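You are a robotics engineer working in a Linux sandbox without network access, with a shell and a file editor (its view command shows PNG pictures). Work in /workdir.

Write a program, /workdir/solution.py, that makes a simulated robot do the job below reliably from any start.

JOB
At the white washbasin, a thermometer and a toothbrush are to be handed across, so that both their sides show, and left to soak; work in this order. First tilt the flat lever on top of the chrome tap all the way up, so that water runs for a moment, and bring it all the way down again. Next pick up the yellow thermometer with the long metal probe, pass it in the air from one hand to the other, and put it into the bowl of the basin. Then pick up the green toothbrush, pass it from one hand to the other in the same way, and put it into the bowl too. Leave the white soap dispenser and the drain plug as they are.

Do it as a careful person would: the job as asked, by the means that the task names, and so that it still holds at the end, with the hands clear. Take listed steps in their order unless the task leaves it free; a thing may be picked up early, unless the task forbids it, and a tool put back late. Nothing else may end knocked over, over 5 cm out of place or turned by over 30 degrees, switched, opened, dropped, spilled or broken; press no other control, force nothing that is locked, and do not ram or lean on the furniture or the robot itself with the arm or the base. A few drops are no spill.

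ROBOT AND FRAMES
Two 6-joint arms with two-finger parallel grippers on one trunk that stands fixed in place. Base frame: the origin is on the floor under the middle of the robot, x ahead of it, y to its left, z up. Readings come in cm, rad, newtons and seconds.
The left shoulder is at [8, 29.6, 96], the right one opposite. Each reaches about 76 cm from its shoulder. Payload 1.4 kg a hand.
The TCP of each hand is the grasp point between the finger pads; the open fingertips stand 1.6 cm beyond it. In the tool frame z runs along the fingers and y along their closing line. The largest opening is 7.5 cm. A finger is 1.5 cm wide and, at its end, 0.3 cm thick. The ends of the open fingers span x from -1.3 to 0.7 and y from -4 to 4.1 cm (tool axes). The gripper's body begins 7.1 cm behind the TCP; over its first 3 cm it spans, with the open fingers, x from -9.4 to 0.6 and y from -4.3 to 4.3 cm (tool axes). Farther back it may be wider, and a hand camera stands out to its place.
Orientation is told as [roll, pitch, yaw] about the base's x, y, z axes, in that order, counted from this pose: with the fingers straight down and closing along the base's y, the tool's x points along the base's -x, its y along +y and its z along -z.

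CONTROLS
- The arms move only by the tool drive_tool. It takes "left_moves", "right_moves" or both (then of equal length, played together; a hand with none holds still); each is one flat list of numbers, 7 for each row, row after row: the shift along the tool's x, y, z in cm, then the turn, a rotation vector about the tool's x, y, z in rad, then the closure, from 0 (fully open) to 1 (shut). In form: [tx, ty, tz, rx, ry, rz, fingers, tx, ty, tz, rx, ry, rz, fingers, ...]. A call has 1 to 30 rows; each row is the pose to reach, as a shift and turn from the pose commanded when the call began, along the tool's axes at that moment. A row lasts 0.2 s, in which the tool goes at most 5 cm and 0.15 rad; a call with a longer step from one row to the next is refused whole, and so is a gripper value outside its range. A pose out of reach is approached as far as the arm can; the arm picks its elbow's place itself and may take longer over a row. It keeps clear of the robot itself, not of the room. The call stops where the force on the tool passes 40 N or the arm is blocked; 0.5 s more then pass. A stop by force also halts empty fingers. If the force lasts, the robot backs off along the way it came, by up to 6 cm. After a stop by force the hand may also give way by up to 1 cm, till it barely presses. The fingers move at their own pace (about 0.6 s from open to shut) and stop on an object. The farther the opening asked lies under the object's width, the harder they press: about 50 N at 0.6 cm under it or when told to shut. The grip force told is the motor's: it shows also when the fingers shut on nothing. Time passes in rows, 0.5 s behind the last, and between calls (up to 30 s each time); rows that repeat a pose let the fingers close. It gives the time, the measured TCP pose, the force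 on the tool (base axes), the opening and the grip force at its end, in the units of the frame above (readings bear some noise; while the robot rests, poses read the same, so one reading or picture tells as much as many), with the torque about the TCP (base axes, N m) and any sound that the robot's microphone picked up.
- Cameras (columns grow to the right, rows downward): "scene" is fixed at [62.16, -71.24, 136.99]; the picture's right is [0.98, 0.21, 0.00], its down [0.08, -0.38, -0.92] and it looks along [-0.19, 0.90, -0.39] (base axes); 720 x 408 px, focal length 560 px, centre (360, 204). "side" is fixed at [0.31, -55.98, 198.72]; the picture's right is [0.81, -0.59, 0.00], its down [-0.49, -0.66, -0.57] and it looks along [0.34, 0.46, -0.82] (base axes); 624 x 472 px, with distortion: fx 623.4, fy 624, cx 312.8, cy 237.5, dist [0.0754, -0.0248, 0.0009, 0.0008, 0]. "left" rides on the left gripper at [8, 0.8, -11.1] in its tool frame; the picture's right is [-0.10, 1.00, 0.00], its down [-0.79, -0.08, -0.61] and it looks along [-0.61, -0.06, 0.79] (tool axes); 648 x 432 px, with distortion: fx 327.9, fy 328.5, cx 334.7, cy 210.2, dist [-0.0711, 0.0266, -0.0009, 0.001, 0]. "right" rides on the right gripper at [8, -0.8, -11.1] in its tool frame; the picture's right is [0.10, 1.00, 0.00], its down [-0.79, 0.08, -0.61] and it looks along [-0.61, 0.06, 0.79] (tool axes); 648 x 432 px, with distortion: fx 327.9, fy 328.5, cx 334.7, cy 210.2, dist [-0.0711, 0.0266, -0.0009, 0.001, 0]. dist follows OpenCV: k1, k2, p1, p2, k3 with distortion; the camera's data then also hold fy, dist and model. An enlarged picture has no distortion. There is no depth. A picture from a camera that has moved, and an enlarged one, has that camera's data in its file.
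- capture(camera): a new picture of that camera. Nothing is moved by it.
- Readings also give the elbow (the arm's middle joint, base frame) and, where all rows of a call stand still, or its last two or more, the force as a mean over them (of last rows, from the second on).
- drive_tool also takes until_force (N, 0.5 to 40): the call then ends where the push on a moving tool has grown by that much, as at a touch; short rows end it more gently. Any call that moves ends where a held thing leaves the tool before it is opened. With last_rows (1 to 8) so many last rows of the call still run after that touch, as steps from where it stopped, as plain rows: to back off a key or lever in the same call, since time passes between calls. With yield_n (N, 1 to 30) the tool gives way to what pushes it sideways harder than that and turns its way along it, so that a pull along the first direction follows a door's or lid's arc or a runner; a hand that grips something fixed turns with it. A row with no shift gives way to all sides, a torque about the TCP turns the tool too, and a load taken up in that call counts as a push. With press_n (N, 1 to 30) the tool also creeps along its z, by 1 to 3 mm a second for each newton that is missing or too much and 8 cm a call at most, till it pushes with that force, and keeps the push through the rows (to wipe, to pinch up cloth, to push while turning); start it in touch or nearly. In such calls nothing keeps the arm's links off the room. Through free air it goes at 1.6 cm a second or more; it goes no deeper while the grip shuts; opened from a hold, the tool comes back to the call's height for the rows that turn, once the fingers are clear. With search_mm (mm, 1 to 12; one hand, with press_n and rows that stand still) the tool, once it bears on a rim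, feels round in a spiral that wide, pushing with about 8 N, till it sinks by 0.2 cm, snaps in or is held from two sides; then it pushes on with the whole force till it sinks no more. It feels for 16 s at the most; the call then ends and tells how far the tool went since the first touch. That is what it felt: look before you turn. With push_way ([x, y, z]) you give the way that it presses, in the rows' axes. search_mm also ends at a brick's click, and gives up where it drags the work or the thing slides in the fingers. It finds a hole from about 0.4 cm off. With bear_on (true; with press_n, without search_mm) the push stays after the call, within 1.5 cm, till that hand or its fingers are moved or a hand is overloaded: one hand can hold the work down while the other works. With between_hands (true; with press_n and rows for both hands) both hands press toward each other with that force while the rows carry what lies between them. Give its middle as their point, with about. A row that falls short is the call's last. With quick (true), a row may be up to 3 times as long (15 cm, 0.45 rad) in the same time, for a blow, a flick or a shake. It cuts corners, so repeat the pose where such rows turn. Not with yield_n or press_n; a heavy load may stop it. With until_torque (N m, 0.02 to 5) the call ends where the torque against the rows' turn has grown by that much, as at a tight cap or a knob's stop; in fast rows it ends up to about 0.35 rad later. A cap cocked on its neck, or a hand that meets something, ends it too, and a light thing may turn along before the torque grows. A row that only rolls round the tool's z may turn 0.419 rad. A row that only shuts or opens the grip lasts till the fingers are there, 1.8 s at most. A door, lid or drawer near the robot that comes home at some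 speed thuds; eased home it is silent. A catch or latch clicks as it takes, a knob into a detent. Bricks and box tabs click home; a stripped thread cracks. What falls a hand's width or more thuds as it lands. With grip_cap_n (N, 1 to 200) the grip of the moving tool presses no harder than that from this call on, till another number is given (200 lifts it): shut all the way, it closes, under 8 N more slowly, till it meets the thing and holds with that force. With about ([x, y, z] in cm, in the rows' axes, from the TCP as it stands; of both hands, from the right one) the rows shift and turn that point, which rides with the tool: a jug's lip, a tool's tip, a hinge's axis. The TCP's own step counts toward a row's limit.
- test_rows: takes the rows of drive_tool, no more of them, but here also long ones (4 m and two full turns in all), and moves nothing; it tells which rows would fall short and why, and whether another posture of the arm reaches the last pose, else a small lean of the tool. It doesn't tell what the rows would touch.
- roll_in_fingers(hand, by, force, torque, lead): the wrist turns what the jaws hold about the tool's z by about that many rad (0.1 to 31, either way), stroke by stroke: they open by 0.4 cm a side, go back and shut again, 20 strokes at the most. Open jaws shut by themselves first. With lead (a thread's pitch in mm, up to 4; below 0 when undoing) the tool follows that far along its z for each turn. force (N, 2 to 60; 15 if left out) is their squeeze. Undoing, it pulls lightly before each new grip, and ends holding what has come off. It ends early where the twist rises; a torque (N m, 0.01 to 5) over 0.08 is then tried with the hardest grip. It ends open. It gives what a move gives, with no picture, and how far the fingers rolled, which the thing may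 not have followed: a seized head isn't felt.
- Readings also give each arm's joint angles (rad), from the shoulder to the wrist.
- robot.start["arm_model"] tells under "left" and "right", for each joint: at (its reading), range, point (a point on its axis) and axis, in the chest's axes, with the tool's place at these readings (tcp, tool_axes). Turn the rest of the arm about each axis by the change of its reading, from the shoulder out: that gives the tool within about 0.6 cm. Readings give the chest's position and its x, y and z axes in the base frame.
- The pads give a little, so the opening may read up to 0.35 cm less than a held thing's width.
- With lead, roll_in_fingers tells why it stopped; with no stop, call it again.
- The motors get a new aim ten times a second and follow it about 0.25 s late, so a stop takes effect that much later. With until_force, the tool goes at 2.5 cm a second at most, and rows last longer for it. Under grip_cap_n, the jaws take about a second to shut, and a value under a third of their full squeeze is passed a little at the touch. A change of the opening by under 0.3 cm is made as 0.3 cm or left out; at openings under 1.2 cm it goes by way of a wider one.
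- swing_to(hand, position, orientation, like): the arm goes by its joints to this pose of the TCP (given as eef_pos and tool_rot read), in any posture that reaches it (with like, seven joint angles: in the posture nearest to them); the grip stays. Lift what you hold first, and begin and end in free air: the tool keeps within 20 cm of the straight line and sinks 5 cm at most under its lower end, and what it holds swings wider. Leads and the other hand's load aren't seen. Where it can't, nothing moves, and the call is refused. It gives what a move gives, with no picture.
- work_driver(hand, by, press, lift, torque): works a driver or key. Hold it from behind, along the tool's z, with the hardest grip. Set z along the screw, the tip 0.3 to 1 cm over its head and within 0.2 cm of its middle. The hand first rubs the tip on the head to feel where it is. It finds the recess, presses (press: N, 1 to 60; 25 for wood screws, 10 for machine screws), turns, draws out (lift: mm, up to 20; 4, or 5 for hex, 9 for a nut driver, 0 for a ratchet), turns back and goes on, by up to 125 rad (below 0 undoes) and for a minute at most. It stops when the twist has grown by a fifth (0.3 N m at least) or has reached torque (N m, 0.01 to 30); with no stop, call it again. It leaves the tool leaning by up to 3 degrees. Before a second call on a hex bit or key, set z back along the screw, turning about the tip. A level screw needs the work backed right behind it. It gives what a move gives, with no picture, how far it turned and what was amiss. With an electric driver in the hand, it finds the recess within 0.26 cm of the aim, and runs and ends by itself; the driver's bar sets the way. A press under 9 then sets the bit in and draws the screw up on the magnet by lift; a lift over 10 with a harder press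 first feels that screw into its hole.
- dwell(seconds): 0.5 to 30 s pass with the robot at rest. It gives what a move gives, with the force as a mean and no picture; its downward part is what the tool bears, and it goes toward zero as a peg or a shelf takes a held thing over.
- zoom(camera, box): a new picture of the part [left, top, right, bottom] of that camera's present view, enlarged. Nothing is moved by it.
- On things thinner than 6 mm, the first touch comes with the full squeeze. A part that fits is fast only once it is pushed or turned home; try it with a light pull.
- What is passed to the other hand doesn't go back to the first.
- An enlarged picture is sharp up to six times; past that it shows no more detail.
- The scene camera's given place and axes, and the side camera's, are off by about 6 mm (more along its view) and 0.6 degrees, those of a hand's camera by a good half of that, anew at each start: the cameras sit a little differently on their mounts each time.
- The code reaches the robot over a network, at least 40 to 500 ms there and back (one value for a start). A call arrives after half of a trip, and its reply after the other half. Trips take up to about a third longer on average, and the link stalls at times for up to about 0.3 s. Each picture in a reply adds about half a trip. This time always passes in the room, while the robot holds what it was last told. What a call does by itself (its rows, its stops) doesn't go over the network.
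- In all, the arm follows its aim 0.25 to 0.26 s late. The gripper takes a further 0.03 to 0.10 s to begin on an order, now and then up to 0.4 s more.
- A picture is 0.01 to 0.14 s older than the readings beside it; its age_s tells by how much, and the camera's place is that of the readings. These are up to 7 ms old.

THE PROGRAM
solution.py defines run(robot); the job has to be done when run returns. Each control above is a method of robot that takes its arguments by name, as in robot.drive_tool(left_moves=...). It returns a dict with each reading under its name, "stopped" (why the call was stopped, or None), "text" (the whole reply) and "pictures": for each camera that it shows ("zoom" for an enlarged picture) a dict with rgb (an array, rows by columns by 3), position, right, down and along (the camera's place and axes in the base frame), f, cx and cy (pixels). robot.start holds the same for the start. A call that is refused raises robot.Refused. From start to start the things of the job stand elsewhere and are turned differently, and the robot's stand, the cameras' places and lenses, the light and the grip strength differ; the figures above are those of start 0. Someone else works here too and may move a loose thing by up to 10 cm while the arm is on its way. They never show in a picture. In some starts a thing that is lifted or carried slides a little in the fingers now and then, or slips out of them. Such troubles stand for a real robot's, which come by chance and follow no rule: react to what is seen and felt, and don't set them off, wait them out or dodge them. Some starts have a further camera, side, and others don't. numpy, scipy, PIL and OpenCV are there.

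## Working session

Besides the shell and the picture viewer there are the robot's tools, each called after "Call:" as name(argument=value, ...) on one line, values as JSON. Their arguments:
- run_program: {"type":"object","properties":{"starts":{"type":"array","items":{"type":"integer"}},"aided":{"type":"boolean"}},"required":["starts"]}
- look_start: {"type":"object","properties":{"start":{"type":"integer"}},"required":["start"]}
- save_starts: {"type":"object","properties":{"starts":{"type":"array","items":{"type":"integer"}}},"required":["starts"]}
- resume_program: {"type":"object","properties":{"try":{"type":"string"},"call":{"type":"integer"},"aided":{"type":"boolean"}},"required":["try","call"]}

Start 0 reads:
time: 0.0
left_eef_pos: [38.86, 22.19, 88.57]
left_tool_rot: [-0.009, -0.005, 0.0]
left_contact_force: [-0.2, -0.1, -0.1]
left_ft_torque: [0.0, 0.02, 0.07]
left_grip_width: 7.5
left_grip_force: 0.0
left_joint angles: [0.202, 0.459, 0.0, 1.635, 1.042, 1.564, 0.204]
left_elbow: [19.38, 27.21, 119.69]
right_eef_pos: [39.77, -30.31, 88.45]
right_tool_rot: [-0.007, -0.004, 0.002]
right_contact_force: [-0.6, -0.6, -0.2]
right_ft_torque: [0.03, -0.02, -0.01]
right_grip_width: 7.5
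right_grip_force: 0.1
right_joint angles: [-0.005, 0.468, 0.0, 1.628, 1.044, 1.578, -0.005]
right_elbow: [19.9, -30.1, 119.6]
chest position: [0.01, 0.01, 95.99]
chest axes: [[1.0, 0.0, 0.0], [0.0, 1.0, 0.0], [0.0, 0.0, 1.0]]
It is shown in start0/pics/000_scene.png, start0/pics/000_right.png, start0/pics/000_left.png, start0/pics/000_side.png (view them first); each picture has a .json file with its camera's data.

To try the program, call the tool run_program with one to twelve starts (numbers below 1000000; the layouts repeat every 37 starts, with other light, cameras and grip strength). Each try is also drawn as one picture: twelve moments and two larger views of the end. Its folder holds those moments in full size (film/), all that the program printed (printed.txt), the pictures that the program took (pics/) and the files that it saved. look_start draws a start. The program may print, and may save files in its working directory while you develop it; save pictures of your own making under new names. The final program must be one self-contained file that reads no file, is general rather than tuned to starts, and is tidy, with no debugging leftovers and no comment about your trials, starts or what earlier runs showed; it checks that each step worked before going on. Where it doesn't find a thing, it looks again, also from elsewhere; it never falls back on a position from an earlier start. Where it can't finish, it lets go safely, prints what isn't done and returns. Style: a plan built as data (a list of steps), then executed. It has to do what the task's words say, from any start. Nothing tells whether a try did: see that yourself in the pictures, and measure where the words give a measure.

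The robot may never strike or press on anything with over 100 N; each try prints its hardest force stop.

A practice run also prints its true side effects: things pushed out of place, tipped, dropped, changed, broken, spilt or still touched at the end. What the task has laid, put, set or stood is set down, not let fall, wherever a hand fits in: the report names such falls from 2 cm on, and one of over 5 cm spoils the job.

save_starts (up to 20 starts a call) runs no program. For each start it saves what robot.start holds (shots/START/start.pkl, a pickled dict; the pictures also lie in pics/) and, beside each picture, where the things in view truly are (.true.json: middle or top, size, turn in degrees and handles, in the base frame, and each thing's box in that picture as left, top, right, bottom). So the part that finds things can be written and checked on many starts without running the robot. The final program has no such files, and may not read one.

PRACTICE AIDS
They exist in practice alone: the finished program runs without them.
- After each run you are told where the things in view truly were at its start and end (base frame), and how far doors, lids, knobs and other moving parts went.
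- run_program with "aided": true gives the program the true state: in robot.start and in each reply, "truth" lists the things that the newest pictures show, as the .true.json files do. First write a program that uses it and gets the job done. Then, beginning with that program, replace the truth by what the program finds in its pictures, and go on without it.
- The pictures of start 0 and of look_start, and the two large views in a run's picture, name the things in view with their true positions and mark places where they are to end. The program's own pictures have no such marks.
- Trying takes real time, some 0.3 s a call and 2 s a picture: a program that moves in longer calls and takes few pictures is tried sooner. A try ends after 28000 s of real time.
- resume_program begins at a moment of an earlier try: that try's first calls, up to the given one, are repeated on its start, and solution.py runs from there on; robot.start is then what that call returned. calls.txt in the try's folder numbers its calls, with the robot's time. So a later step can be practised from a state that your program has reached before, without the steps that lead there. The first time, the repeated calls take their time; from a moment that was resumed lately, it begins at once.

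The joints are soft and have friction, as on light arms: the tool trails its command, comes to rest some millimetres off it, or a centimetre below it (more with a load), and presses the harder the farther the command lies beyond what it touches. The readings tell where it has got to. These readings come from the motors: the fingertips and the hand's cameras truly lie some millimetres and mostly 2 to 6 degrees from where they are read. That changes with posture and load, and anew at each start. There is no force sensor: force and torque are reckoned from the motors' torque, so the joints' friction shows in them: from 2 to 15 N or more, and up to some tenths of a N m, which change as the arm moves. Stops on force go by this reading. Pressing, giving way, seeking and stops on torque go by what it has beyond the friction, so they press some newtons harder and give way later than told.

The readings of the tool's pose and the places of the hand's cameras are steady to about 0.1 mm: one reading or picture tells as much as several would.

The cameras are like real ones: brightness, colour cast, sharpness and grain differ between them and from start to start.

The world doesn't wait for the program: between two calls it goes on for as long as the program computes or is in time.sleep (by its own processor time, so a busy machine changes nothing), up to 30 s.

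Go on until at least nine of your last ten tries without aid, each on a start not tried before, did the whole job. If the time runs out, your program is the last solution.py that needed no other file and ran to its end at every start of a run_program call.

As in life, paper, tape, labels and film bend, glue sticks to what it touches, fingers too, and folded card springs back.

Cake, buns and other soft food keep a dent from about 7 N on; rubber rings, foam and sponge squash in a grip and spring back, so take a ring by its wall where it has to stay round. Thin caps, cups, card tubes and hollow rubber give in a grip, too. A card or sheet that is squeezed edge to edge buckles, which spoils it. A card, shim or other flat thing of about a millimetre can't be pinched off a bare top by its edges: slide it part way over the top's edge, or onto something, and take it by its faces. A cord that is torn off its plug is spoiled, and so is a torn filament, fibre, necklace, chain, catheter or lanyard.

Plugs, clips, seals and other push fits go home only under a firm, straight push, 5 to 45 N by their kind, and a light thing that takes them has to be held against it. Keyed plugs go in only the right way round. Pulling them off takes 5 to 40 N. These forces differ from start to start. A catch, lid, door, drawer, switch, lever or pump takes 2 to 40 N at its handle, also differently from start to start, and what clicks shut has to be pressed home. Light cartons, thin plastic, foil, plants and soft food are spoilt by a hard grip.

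```bash
cd /workdir; ls -laR . | head -60; cat start0/pics/*.json; nproc; free -g; python3 -c "import numpy, scipy, cv2, PIL; print(numpy.__version__, scipy.__version__, cv2.__version__, PIL.__version__)"; pip list 2>/dev/null
```

```text
.:
total 16
drwxr-xr-x  4 agent agent 4096 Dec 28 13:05 .
drwxr-xr-x 22 root  root  4096 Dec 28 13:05 ..
drwxr-xr-x  2 agent agent 4096 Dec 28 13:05 pics
drwxr-xr-x  3 agent agent 4096 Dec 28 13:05 start0

./pics:
total 8
drwxr-xr-x 2 agent agent 4096 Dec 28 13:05 .
drwxr-xr-x 4 agent agent 4096 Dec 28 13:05 ..

./start0:
total 12
drwxr-xr-x 3 agent agent 4096 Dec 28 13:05 .
drwxr-xr-x 4 agent agent 4096 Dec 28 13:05 ..
drwxr-xr-x 2 agent agent 4096 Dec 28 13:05 pics

./start0/pics:
total 1348
drwxr-xr-x 2 agent agent   4096 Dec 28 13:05 .
drwxr-xr-x 3 agent agent   4096 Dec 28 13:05 ..
-rw-r--r-- 1 agent agent    273 Jan  1  1970 000_left.json
-rw-r--r-- 1 agent agent 342698 Jan  1  1970 000_left.png
-rw-r--r-- 1 agent agent    275 Jan  1  1970 000_right.json
-rw-r--r-- 1 agent agent 291923 Jan  1  1970 000_right.png
-rw-r--r-- 1 agent agent    193 Jan  1  1970 000_scene.json
-rw-r--r-- 1 agent agent 358716 Jan  1  1970 000_scene.png
-rw-r--r-- 1 agent agent    273 Jan  1  1970 000_side.json
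-rw-r--r-- 1 agent agent 353980 Jan  1  1970 000_side.png
{"position": [30.65, 22.98, 99.8], "right": [0.0972, 0.9953, -0.0075], "down": [0.7845, -0.0719, 0.616], "along": [0.6125, -0.0657, -0.7877], "f": 327.9, "cx": 334.7, "cy": 210.2, "fy": 328.5, "dist": [-0.0711, 0.0266, -0.0009, 0.001, 0], "model": "radial", "age_s": 0.051}{"position": [31.71, -31.15, 99.61], "right": [-0.0983, 0.9951, -0.0081], "down": [0.7853, 0.0825, 0.6136], "along": [0.6113, 0.0541, -0.7896], "f": 327.9, "cx": 334.7, "cy": 210.2, "fy": 328.5, "dist": [-0.0711, 0.0266, -0.0009, 0.001, 0], "model": "radial", "age_s": 0.039}{"position": [62.16, -71.24, 136.99], "right": [0.9777, 0.21, 0.0], "down": [0.0817, -0.3803, -0.9212], "along": [-0.1935, 0.9007, -0.389], "f": 560.5, "cx": 360.0, "cy": 204.0, "age_s": 0.068}{"position": [0.31, -55.98, 198.72], "right": [0.8064, -0.5914, 0.0], "down": [-0.4866, -0.6636, -0.5682], "along": [0.336, 0.4582, -0.8229], "f": 623.4, "cx": 312.8, "cy": 237.5, "fy": 624.0, "dist": [0.0754, -0.0248, 0.0009, 0.0008, 0], "model": "radial", "age_s": 0.039}2
               total        used        free      shared  buff/cache   available
Mem:               3           0           3           0           0           3
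Swap:              0           0           0
2.3.5 1.16.1 4.12.0 12.3.0
```

View /workdir/start0/pics/000_scene.png

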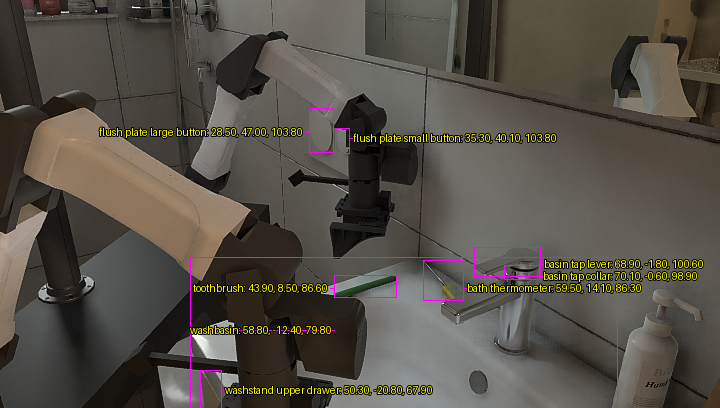

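View /workdir/start0/pics/000_right.png

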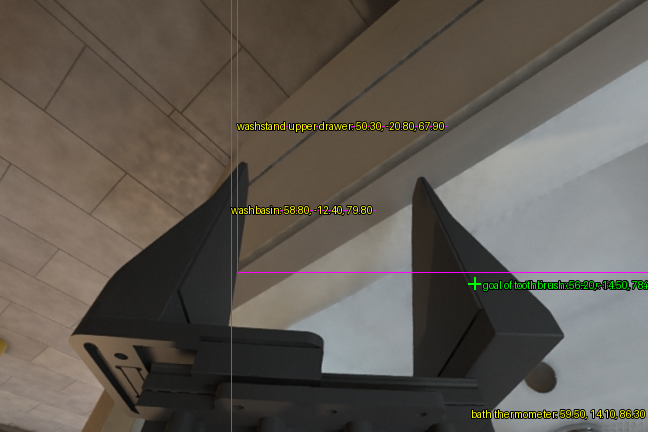

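View /workdir/start0/pics/000_left.png

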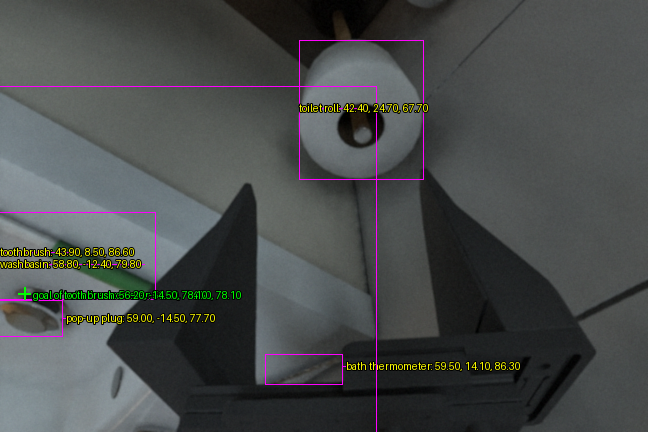

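View /workdir/start0/pics/000_side.png

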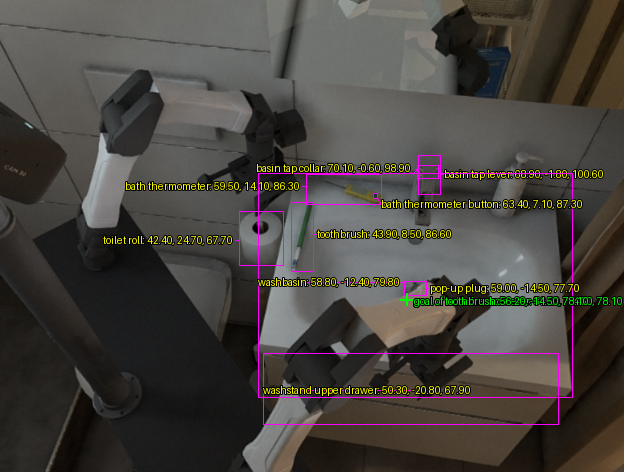

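Call:
save_starts(starts=[0,1,2,3,4,5,6,7,8,9,10,11,12,13,14,15,16,17,18,19])

```text
shots/0: start.pkl, pics/000_scene.true.json, pics/000_right.true.json, pics/000_left.true.json, pics/000_side.true.json
shots/1: start.pkl, pics/000_scene.true.json, pics/000_right.true.json, pics/000_left.true.json, pics/000_side.true.json
shots/2: start.pkl, pics/000_scene.true.json, pics/000_right.true.json, pics/000_left.true.json, pics/000_side.true.json
shots/3: start.pkl, pics/000_scene.true.json, pics/000_right.true.json, pics/000_left.true.json, pics/000_side.true.json
shots/4: start.pkl, pics/000_scene.true.json, pics/000_right.true.json, pics/000_left.true.json, pics/000_side.true.json
shots/5: start.pkl, pics/000_scene.true.json, pics/000_right.true.json, pics/000_left.true.json, pics/000_side.true.json
shots/6: start.pkl, pics/000_scene.true.json, pics/000_right.true.json, pics/000_left.true.json, pics/000_side.true.json
shots/7: start.pkl, pics/000_scene.true.json, pics/000_right.true.json, pics/000_left.true.json, pics/000_side.true.json
shots/8: start.pkl, pics/000_scene.true.json, pics/000_right.true.json, pics/000_left.true.json, pics/000_side.true.json
shots/9: start.pkl, pics/000_scene.true.json, pics/000_right.true.json, pics/000_left.true.json, pics/000_side.true.json
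shots/10: start.pkl, pics/000_scene.true.json, pics/000_right.true.json, pics/000_left.true.json, pics/000_side.true.json
shots/11: start.pkl, pics/000_scene.true.json, pics/000_right.true.json, pics/000_left.true.json, pics/000_side.true.json
shots/12: start.pkl, pics/000_scene.true.json, pics/000_right.true.json, pics/000_left.true.json, pics/000_side.true.json
shots/13: start.pkl, pics/000_scene.true.json, pics/000_right.true.json, pics/000_left.true.json, pics/000_side.true.json
shots/14: start.pkl, pics/000_scene.true.json, pics/000_right.true.json, pics/000_left.true.json, pics/000_side.true.json
shots/15: start.pkl, pics/000_scene.true.json, pics/000_right.true.json, pics/000_left.true.json, pics/000_side.true.json
shots/16: start.pkl, pics/000_scene.true.json, pics/000_right.true.json, pics/000_left.true.json, pics/000_side.true.json
shots/17: start.pkl, pics/000_scene.true.json, pics/000_right.true.json, pics/000_left.true.json, pics/000_side.true.json
shots/18: start.pkl, pics/000_scene.true.json, pics/000_right.true.json, pics/000_left.true.json, pics/000_side.true.json
shots/19: start.pkl, pics/000_scene.true.json, pics/000_right.true.json, pics/000_left.true.json, pics/000_side.true.json
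```

Call:
save_starts(starts=[20,21,22,23,24,25,26,27,28,29,30,31,32,33,34,35,36])

```text
shots/20: start.pkl, pics/000_scene.true.json, pics/000_right.true.json, pics/000_left.true.json, pics/000_side.true.json
shots/21: start.pkl, pics/000_scene.true.json, pics/000_right.true.json, pics/000_left.true.json, pics/000_side.true.json
shots/22: start.pkl, pics/000_scene.true.json, pics/000_right.true.json, pics/000_left.true.json, pics/000_side.true.json
shots/23: start.pkl, pics/000_scene.true.json, pics/000_right.true.json, pics/000_left.true.json, pics/000_side.true.json
shots/24: start.pkl, pics/000_scene.true.json, pics/000_right.true.json, pics/000_left.true.json, pics/000_side.true.json
shots/25: start.pkl, pics/000_scene.true.json, pics/000_right.true.json, pics/000_left.true.json, pics/000_side.true.json
shots/26: start.pkl, pics/000_scene.true.json, pics/000_right.true.json, pics/000_left.true.json, pics/000_side.true.json
shots/27: start.pkl, pics/000_scene.true.json, pics/000_right.true.json, pics/000_left.true.json, pics/000_side.true.json
shots/28: start.pkl, pics/000_scene.true.json, pics/000_right.true.json, pics/000_left.true.json, pics/000_side.true.json
shots/29: start.pkl, pics/000_scene.true.json, pics/000_right.true.json, pics/000_left.true.json, pics/000_side.true.json
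shots/30: start.pkl, pics/000_scene.true.json, pics/000_right.true.json, pics/000_left.true.json, pics/000_side.true.json
shots/31: start.pkl, pics/000_scene.true.json, pics/000_right.true.json, pics/000_left.true.json, pics/000_side.true.json
shots/32: start.pkl, pics/000_scene.true.json, pics/000_right.true.json, pics/000_left.true.json, pics/000_side.true.json
shots/33: start.pkl, pics/000_scene.true.json, pics/000_right.true.json, pics/000_left.true.json, pics/000_side.true.json
shots/34: start.pkl, pics/000_scene.true.json, pics/000_right.true.json, pics/000_left.true.json, pics/000_side.true.json
shots/35: start.pkl, pics/000_scene.true.json, pics/000_right.true.json, pics/000_left.true.json, pics/000_side.true.json
shots/36: start.pkl, pics/000_scene.true.json, pics/000_right.true.json, pics/000_left.true.json, pics/000_side.true.json
```

```bash
cd /workdir; ls -R shots/0 shots/1; for f in shots/0/pics/*.true.json; do echo $f; cat $f; echo; done; python3 -c "
import pickle
d=pickle.load(open('shots/0/start.pkl','rb'))
for k,v in d.items():
    if k=='pictures':
        for c,p in v.items(): print(c,{a:(b.shape if hasattr(b,'shape') and a=='rgb' else b) for a,b in p.items()})
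    else: print(k,repr(v))
"
```

```text
shots/0:
pics
start.pkl

shots/0/pics:
000_left.json
000_left.png
000_left.true.json
000_right.json
000_right.png
000_right.true.json
000_scene.json
000_scene.png
000_scene.true.json
000_side.json
000_side.png
000_side.true.json

shots/1:
pics
start.pkl

shots/1/pics:
000_left.json
000_left.png
000_left.true.json
000_right.json
000_right.png
000_right.true.json
000_scene.json
000_scene.png
000_scene.true.json
000_side.json
000_side.png
000_side.true.json
shots/0/pics/000_left.true.json
{"time_s": 0.0, "things": [{"name": "basin tap lever", "centre": [68.9, -1.8, 100.6], "handles": [[65.3, -5.4, 101.0]], "moves": "turns", "axis": [-0.71, 0.71, 0.0], "pivot": [71.0, 0.3, 100.0], "now": -0.0, "shut_open": [0.0, 28.0]}, {"name": "bath thermometer", "centre": [59.5, 14.1, 86.3], "size": [18.8, 2.6, 1.4], "yaw": 120.0, "tilt": 2, "foot_top_z": [85.5, 87.1], "box": [265, 354, 342, 384]}, {"name": "washbasin", "centre": [58.8, -12.4, 79.8], "size": [44.3, 59.5, 12.0], "yaw": 45.0, "tilt": 0, "foot_top_z": [73.8, 85.8], "box": [-3, 86, 376, 442]}, {"name": "toothbrush", "centre": [43.9, 8.5, 86.6], "size": [17.9, 1.2, 1.7], "yaw": -138.0, "tilt": 0, "foot_top_z": [85.7, 87.5], "box": [-2, 212, 155, 299]}, {"name": "toilet roll", "centre": [42.4, 24.7, 67.7], "size": [10.8, 10.8, 9.6], "yaw": 45.0, "tilt": 0, "foot_top_z": [62.9, 72.5], "box": [299, 40, 423, 179]}, {"name": "flush plate small button", "centre": [35.3, 40.1, 103.8], "moves": "slides", "axis": [0.71, 0.71, 0.0], "now": -0.0, "shut_open": [0.0, 0.3]}, {"name": "washstand upper drawer", "centre": [50.3, -20.8, 67.9], "handles": [[43.6, -27.2, 79.0]], "moves": "slides", "axis": [-0.71, -0.71, 0.0], "now": 0.0, "shut_open": [0.0, 26.0]}, {"name": "pop-up plug", "centre": [59.0,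 -14.5, 77.7], "handles": [[59.0, -14.5, 77.7]], "moves": "slides", "axis": [0.0, 0.0, -1.0], "now": 0.0, "shut_open": [0.0, 1.4], "box": [-2, 300, 62, 336]}, {"name": "bath thermometer button", "centre": [63.4, 7.1, 87.3], "moves": "slides", "axis": [-0.02, -0.02, -1.0], "now": -0.0, "shut_open": [0.0, 0.3]}, {"name": "flush plate large button", "centre": [28.5, 47.0, 103.8], "moves": "slides", "axis": [0.71, 0.71, 0.0], "now": -0.0, "shut_open": [0.0, 0.3]}, {"name": "basin tap collar", "centre": [70.1, -0.6, 98.9], "moves": "turns", "axis": [0.0, 0.0, 1.0], "pivot": [70.1, -0.6, 98.0], "now": -0.0, "shut_open": [-45.0, 45.0]}]}
shots/0/pics/000_right.true.json
{"time_s": 0.0, "things": [{"name": "basin tap lever", "centre": [68.9, -1.8, 100.6], "handles": [[65.3, -5.4, 101.0]], "moves": "turns", "axis": [-0.71, 0.71, 0.0], "pivot": [71.0, 0.3, 100.0], "now": -0.0, "shut_open": [0.0, 28.0]}, {"name": "bath thermometer", "centre": [59.5, 14.1, 86.3], "size": [18.8, 2.6, 1.4], "yaw": 120.0, "tilt": 2, "foot_top_z": [85.5, 87.1], "box": [668, 407, 674, 422]}, {"name": "washbasin", "centre": [58.8, -12.4, 79.8], "size": [44.3, 59.5, 12.0], "yaw": 45.0, "tilt": 0, "foot_top_z": [73.8, 85.8], "box": [231, -20, 676, 441]}, {"name": "toothbrush", "centre": [43.9, 8.5, 86.6], "size": [17.9, 1.2, 1.7], "yaw": -138.0, "tilt": 0, "foot_top_z": [85.7, 87.5]}, {"name": "toilet roll", "centre": [42.4, 24.7, 67.7], "size": [10.8, 10.8, 9.6], "yaw": 45.0, "tilt": 0, "foot_top_z": [62.9, 72.5]}, {"name": "flush plate small button", "centre": [35.3, 40.1, 103.8], "moves": "slides", "axis": [0.71, 0.71, 0.0], "now": -0.0, "shut_open": [0.0, 0.3]}, {"name": "washstand upper drawer", "centre": [50.3, -20.8, 67.9], "handles": [[43.6, -27.2, 79.0]], "moves": "slides", "axis": [-0.71, -0.71, 0.0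], "now": 0.0, "shut_open": [0.0, 26.0], "box": [237, -21, 676, 272]}, {"name": "pop-up plug", "centre": [59.0, -14.5, 77.7], "handles": [[59.0, -14.5, 77.7]], "moves": "slides", "axis": [0.0, 0.0, -1.0], "now": 0.0, "shut_open": [0.0, 1.4]}, {"name": "bath thermometer button", "centre": [63.4, 7.1, 87.3], "moves": "slides", "axis": [-0.02, -0.02, -1.0], "now": -0.0, "shut_open": [0.0, 0.3]}, {"name": "flush plate large button", "centre": [28.5, 47.0, 103.8], "moves": "slides", "axis": [0.71, 0.71, 0.0], "now": -0.0, "shut_open": [0.0, 0.3]}, {"name": "basin tap collar", "centre": [70.1, -0.6, 98.9], "moves": "turns", "axis": [0.0, 0.0, 1.0], "pivot": [70.1, -0.6, 98.0], "now": -0.0, "shut_open": [-45.0, 45.0]}]}
shots/0/pics/000_scene.true.json
{"time_s": 0.0, "things": [{"name": "basin tap lever", "centre": [68.9, -1.8, 100.6], "handles": [[65.3, -5.4, 101.0]], "moves": "turns", "axis": [-0.71, 0.71, 0.0], "pivot": [71.0, 0.3, 100.0], "now": -0.0, "shut_open": [0.0, 28.0], "box": [474, 247, 540, 276]}, {"name": "bath thermometer", "centre": [59.5, 14.1, 86.3], "size": [18.8, 2.6, 1.4], "yaw": 120.0, "tilt": 2, "foot_top_z": [85.5, 87.1], "box": [423, 260, 463, 300]}, {"name": "washbasin", "centre": [58.8, -12.4, 79.8], "size": [44.3, 59.5, 12.0], "yaw": 45.0, "tilt": 0, "foot_top_z": [73.8, 85.8], "box": [190, 257, 617, 408]}, {"name": "toothbrush", "centre": [43.9, 8.5, 86.6], "size": [17.9, 1.2, 1.7], "yaw": -138.0, "tilt": 0, "foot_top_z": [85.7, 87.5], "box": [334, 275, 396, 297]}, {"name": "toilet roll", "centre": [42.4, 24.7, 67.7], "size": [10.8, 10.8, 9.6], "yaw": 45.0, "tilt": 0, "foot_top_z": [62.9, 72.5]}, {"name": "flush plate small button", "centre": [35.3, 40.1, 103.8], "moves": "slides", "axis": [0.71, 0.71, 0.0], "now": -0.0, "shut_open": [0.0, 0.3], "box":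 [335, 128, 349, 153]}, {"name": "washstand upper drawer", "centre": [50.3, -20.8, 67.9], "handles": [[43.6, -27.2, 79.0]], "moves": "slides", "axis": [-0.71, -0.71, 0.0], "now": 0.0, "shut_open": [0.0, 26.0], "box": [200, 370, 221, 408]}, {"name": "pop-up plug", "centre": [59.0, -14.5, 77.7], "handles": [[59.0, -14.5, 77.7]], "moves": "slides", "axis": [0.0, 0.0, -1.0], "now": 0.0, "shut_open": [0.0, 1.4]}, {"name": "bath thermometer button", "centre": [63.4, 7.1, 87.3], "moves": "slides", "axis": [-0.02, -0.02, -1.0], "now": -0.0, "shut_open": [0.0, 0.3]}, {"name": "flush plate large button", "centre": [28.5, 47.0, 103.8], "moves": "slides", "axis": [0.71, 0.71, 0.0], "now": -0.0, "shut_open": [0.0, 0.3], "box": [309, 108, 333, 152]}, {"name": "basin tap collar", "centre": [70.1, -0.6, 98.9], "moves": "turns", "axis": [0.0, 0.0, 1.0], "pivot": [70.1, -0.6, 98.0], "now": -0.0, "shut_open": [-45.0, 45.0], "box": [504, 265, 539, 279]}]}
shots/0/pics/000_side.true.json
{"time_s": 0.0, "things": [{"name": "basin tap lever", "centre": [68.9, -1.8, 100.6], "handles": [[65.3, -5.4, 101.0]], "moves": "turns", "axis": [-0.71, 0.71, 0.0], "pivot": [71.0, 0.3, 100.0], "now": -0.0, "shut_open": [0.0, 28.0], "box": [418, 155, 440, 194]}, {"name": "bath thermometer", "centre": [59.5, 14.1, 86.3], "size": [18.8, 2.6, 1.4], "yaw": 120.0, "tilt": 2, "foot_top_z": [85.5, 87.1], "box": [306, 174, 381, 204]}, {"name": "washbasin", "centre": [58.8, -12.4, 79.8], "size": [44.3, 59.5, 12.0], "yaw": 45.0, "tilt": 0, "foot_top_z": [73.8, 85.8], "box": [258, 173, 572, 397]}, {"name": "toothbrush", "centre": [43.9, 8.5, 86.6], "size": [17.9, 1.2, 1.7], "yaw": -138.0, "tilt": 0, "foot_top_z": [85.7, 87.5], "box": [291, 202, 313, 271]}, {"name": "toilet roll", "centre": [42.4, 24.7, 67.7], "size":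 [10.8, 10.8, 9.6], "yaw": 45.0, "tilt": 0, "foot_top_z": [62.9, 72.5], "box": [239, 211, 283, 265]}, {"name": "flush plate small button", "centre": [35.3, 40.1, 103.8], "moves": "slides", "axis": [0.71, 0.71, 0.0], "now": -0.0, "shut_open": [0.0, 0.3]}, {"name": "washstand upper drawer", "centre": [50.3, -20.8, 67.9], "handles": [[43.6, -27.2, 79.0]], "moves": "slides", "axis": [-0.71, -0.71, 0.0], "now": 0.0, "shut_open": [0.0, 26.0], "box": [263, 353, 558, 424]}, {"name": "pop-up plug", "centre": [59.0, -14.5, 77.7], "handles": [[59.0, -14.5, 77.7]], "moves": "slides", "axis": [0.0, 0.0, -1.0], "now": 0.0, "shut_open": [0.0, 1.4], "box": [404, 281, 426, 295]}, {"name": "bath thermometer button", "centre": [63.4, 7.1, 87.3], "moves": "slides", "axis": [-0.02, -0.02, -1.0], "now": -0.0, "shut_open": [0.0, 0.3], "box": [373, 193, 377, 198]}, {"name": "flush plate large button", "centre": [28.5, 47.0, 103.8], "moves": "slides", "axis": [0.71, 0.71, 0.0], "now": -0.0, "shut_open": [0.0, 0.3]}, {"name": "basin tap collar", "centre": [70.1, -0.6, 98.9], "moves": "turns", "axis": [0.0, 0.0, 1.0], "pivot": [70.1, -0.6, 98.0], "now": -0.0, "shut_open": [-45.0, 45.0], "box": [417, 165, 438, 178]}]}
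stopped None
text 'time: 0.0\nleft_eef_pos: [38.86, 22.19, 88.57]\nleft_tool_rot: [-0.009, -0.005, 0.0]\nleft_contact_force: [-0.2, -0.1, -0.1]\nleft_ft_torque: [0.0, 0.02, 0.07]\nleft_grip_width: 7.5\nleft_grip_force: 0.0\nleft_joint angles: [0.202, 0.459, 0.0, 1.635, 1.042, 1.564, 0.204]\nleft_elbow: [19.38, 27.21, 119.69]\nright_eef_pos: [39.77, -30.31, 88.45]\nright_tool_rot: [-0.007, -0.004, 0.002]\nright_contact_force: [-0.6, -0.6, -0.2]\nright_ft_torque: [0.03, -0.02, -0.01]\nright_grip_width: 7.5\nright_grip_force: 0.1\nright_joint angles: [-0.005, 0.468, 0.0, 1.628, 1.044, 1.578, -0.005]\nright_elbow: [19.9, -30.1, 119.6]\nchest position: [0.01, 0.01, 95.99]\nchest axes: [[1.0, 0.0, 0.0], [0.0, 1.0, 0.0], [0.0, 0.0, 1.0]]'
time 0.0
left_eef_pos [38.86, 22.19, 88.57]
left_tool_rot [-0.009, -0.005, 0.0]
left_contact_force [-0.2, -0.1, -0.1]
left_ft_torque [0.0, 0.02, 0.07]
left_grip_width 7.5
left_grip_force 0.0
left_joint angles [0.202, 0.459, 0.0, 1.635, 1.042, 1.564, 0.204]
left_elbow [19.38, 27.21, 119.69]
right_eef_pos [39.77, -30.31, 88.45]
right_tool_rot [-0.007, -0.004, 0.002]
right_contact_force [-0.6, -0.6, -0.2]
right_ft_torque [0.03, -0.02, -0.01]
right_grip_width 7.5
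right_grip_force 0.1
right_joint angles [-0.005, 0.468, 0.0, 1.628, 1.044, 1.578, -0.005]
right_elbow [19.9, -30.1, 119.6]
chest position [0.01, 0.01, 95.99]
chest axes [[1.0, 0.0, 0.0], [0.0, 1.0, 0.0], [0.0, 0.0, 1.0]]
scene {'position': array([ 62.16, -71.24, 136.99]), 'right': array([0.9777, 0.21  , 0.    ]), 'down': array([ 0.0817, -0.3803, -0.9212]), 'along': array([-0.1935,  0.9007, -0.389 ]), 'f': 560.5, 'cx': 360.0, 'cy': 204.0, 'age_s': 0.068, 'rgb': (408, 720, 3)}
right {'position': array([ 31.71, -31.15,  99.61]), 'right': array([-0.0983,  0.9951, -0.0081]), 'down': array([0.7853, 0.0825, 0.6136]), 'along': array([ 0.6113,  0.0541, -0.7896]), 'f': 327.9, 'cx': 334.7, 'cy': 210.2, 'fy': 328.5, 'dist': array([-0.0711,  0.0266, -0.0009,  0.001 ,  0.    ]), 'model': 'radial', 'age_s': 0.039, 'rgb': (432, 648, 3)}
left {'position': array([30.65, 22.98, 99.8 ]), 'right': array([ 0.0972,  0.9953, -0.0075]), 'down': array([ 0.7845, -0.0719,  0.616 ]), 'along': array([ 0.6125, -0.0657, -0.7877]), 'f': 327.9, 'cx': 334.7, 'cy': 210.2, 'fy': 328.5, 'dist': array([-0.0711,  0.0266, -0.0009,  0.001 ,  0.    ]), 'model': 'radial', 'age_s': 0.051, 'rgb': (432, 648, 3)}
side {'position': array([  0.31, -55.98, 198.72]), 'right': array([ 0.8064, -0.5914,  0.    ]), 'down': array([-0.4866, -0.6636, -0.5682]), 'along': array([ 0.336 ,  0.4582, -0.8229]), 'f': 623.4, 'cx': 312.8, 'cy': 237.5, 'fy': 624.0, 'dist': array([ 0.0754, -0.0248,  0.0009,  0.0008,  0.    ]), 'model': 'radial', 'age_s': 0.039, 'rgb': (472, 624, 3)}
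arm_model {'left': {'at': [0.20316, 0.45937, 0.0, 1.63468, 1.04144, 1.56382, 0.20403], 'range': [[-2.58309, 3.01942], [-1.53589, 2.05949], [0.0, 0.0], [0.03491, 3.05433], [-1.53589, 1.53589], [0.03491, 3.10669], [-2.05949, 2.05949]], 'point': [[6.0, 30.0, -4.09], [7.96, 29.59, 0.0], [7.96, 29.59, 0.0], [19.42, 27.23, 23.66], [43.15, 22.35, 16.62], [47.06, 21.54, 9.24], [43.21, 22.31, 5.69]], 'axis': [[0.0, 0.0, -1.0], [0.2017, 0.9794, 0.0], [0.0, 0.0, 0.0], [0.2017, 0.9794, 0.0], [0.2017, 0.9794, 0.0], [0.9794, -0.2017, 0.0062], [-0.0047, 0.0082, 1.0]], 'slides': [False, False, False, False, False, False, False], 'tcp': [38.87, 22.2, -7.43], 'tool_axes': [[-1.0, -0.0009, -0.0047], [-0.0008, 1.0, -0.0082], [0.0047, -0.0082, -1.0]]}, 'right': {'at': [-0.00454, 0.4674, 0.0, 1.62804, 1.04336, 1.57848, -0.00576], 'range': [[-2.58309, 3.01942], [-1.53589, 2.05949], [0.0, 0.0], [0.03491, 3.05433], [-1.53589, 1.53589], [0.03491, 3.10669], [-2.05949, 2.05949]], 'point': [[6.0, -30.0, -4.09], [8.0, -30.01, 0.0], [8.0, -30.01, 0.0], [19.89, -30.06, 23.57], [44.1, -30.17, 16.49], [48.08, -30.19, 9.1], [44.14, -30.2, 5.56]], 'axis': [[0.0, 0.0, 1.0], [0.0046, 1.0, 0.0], [0.0, 0.0, 0.0], [0.0046, 1.0, 0.0], [0.0046, 1.0, 0.0], [-1.0, 0.0046, -0.0029], [0.0028, -0.0076, -1.0]], 'slides': [False, False, False, False, False, False, False], 'tcp': [39.77, -30.31, -7.55], 'tool_axes': [[-1.0, -0.0012, -0.0028], [-0.0012, 1.0, -0.0076], [0.0028, -0.0076, -1.0]]}}
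```

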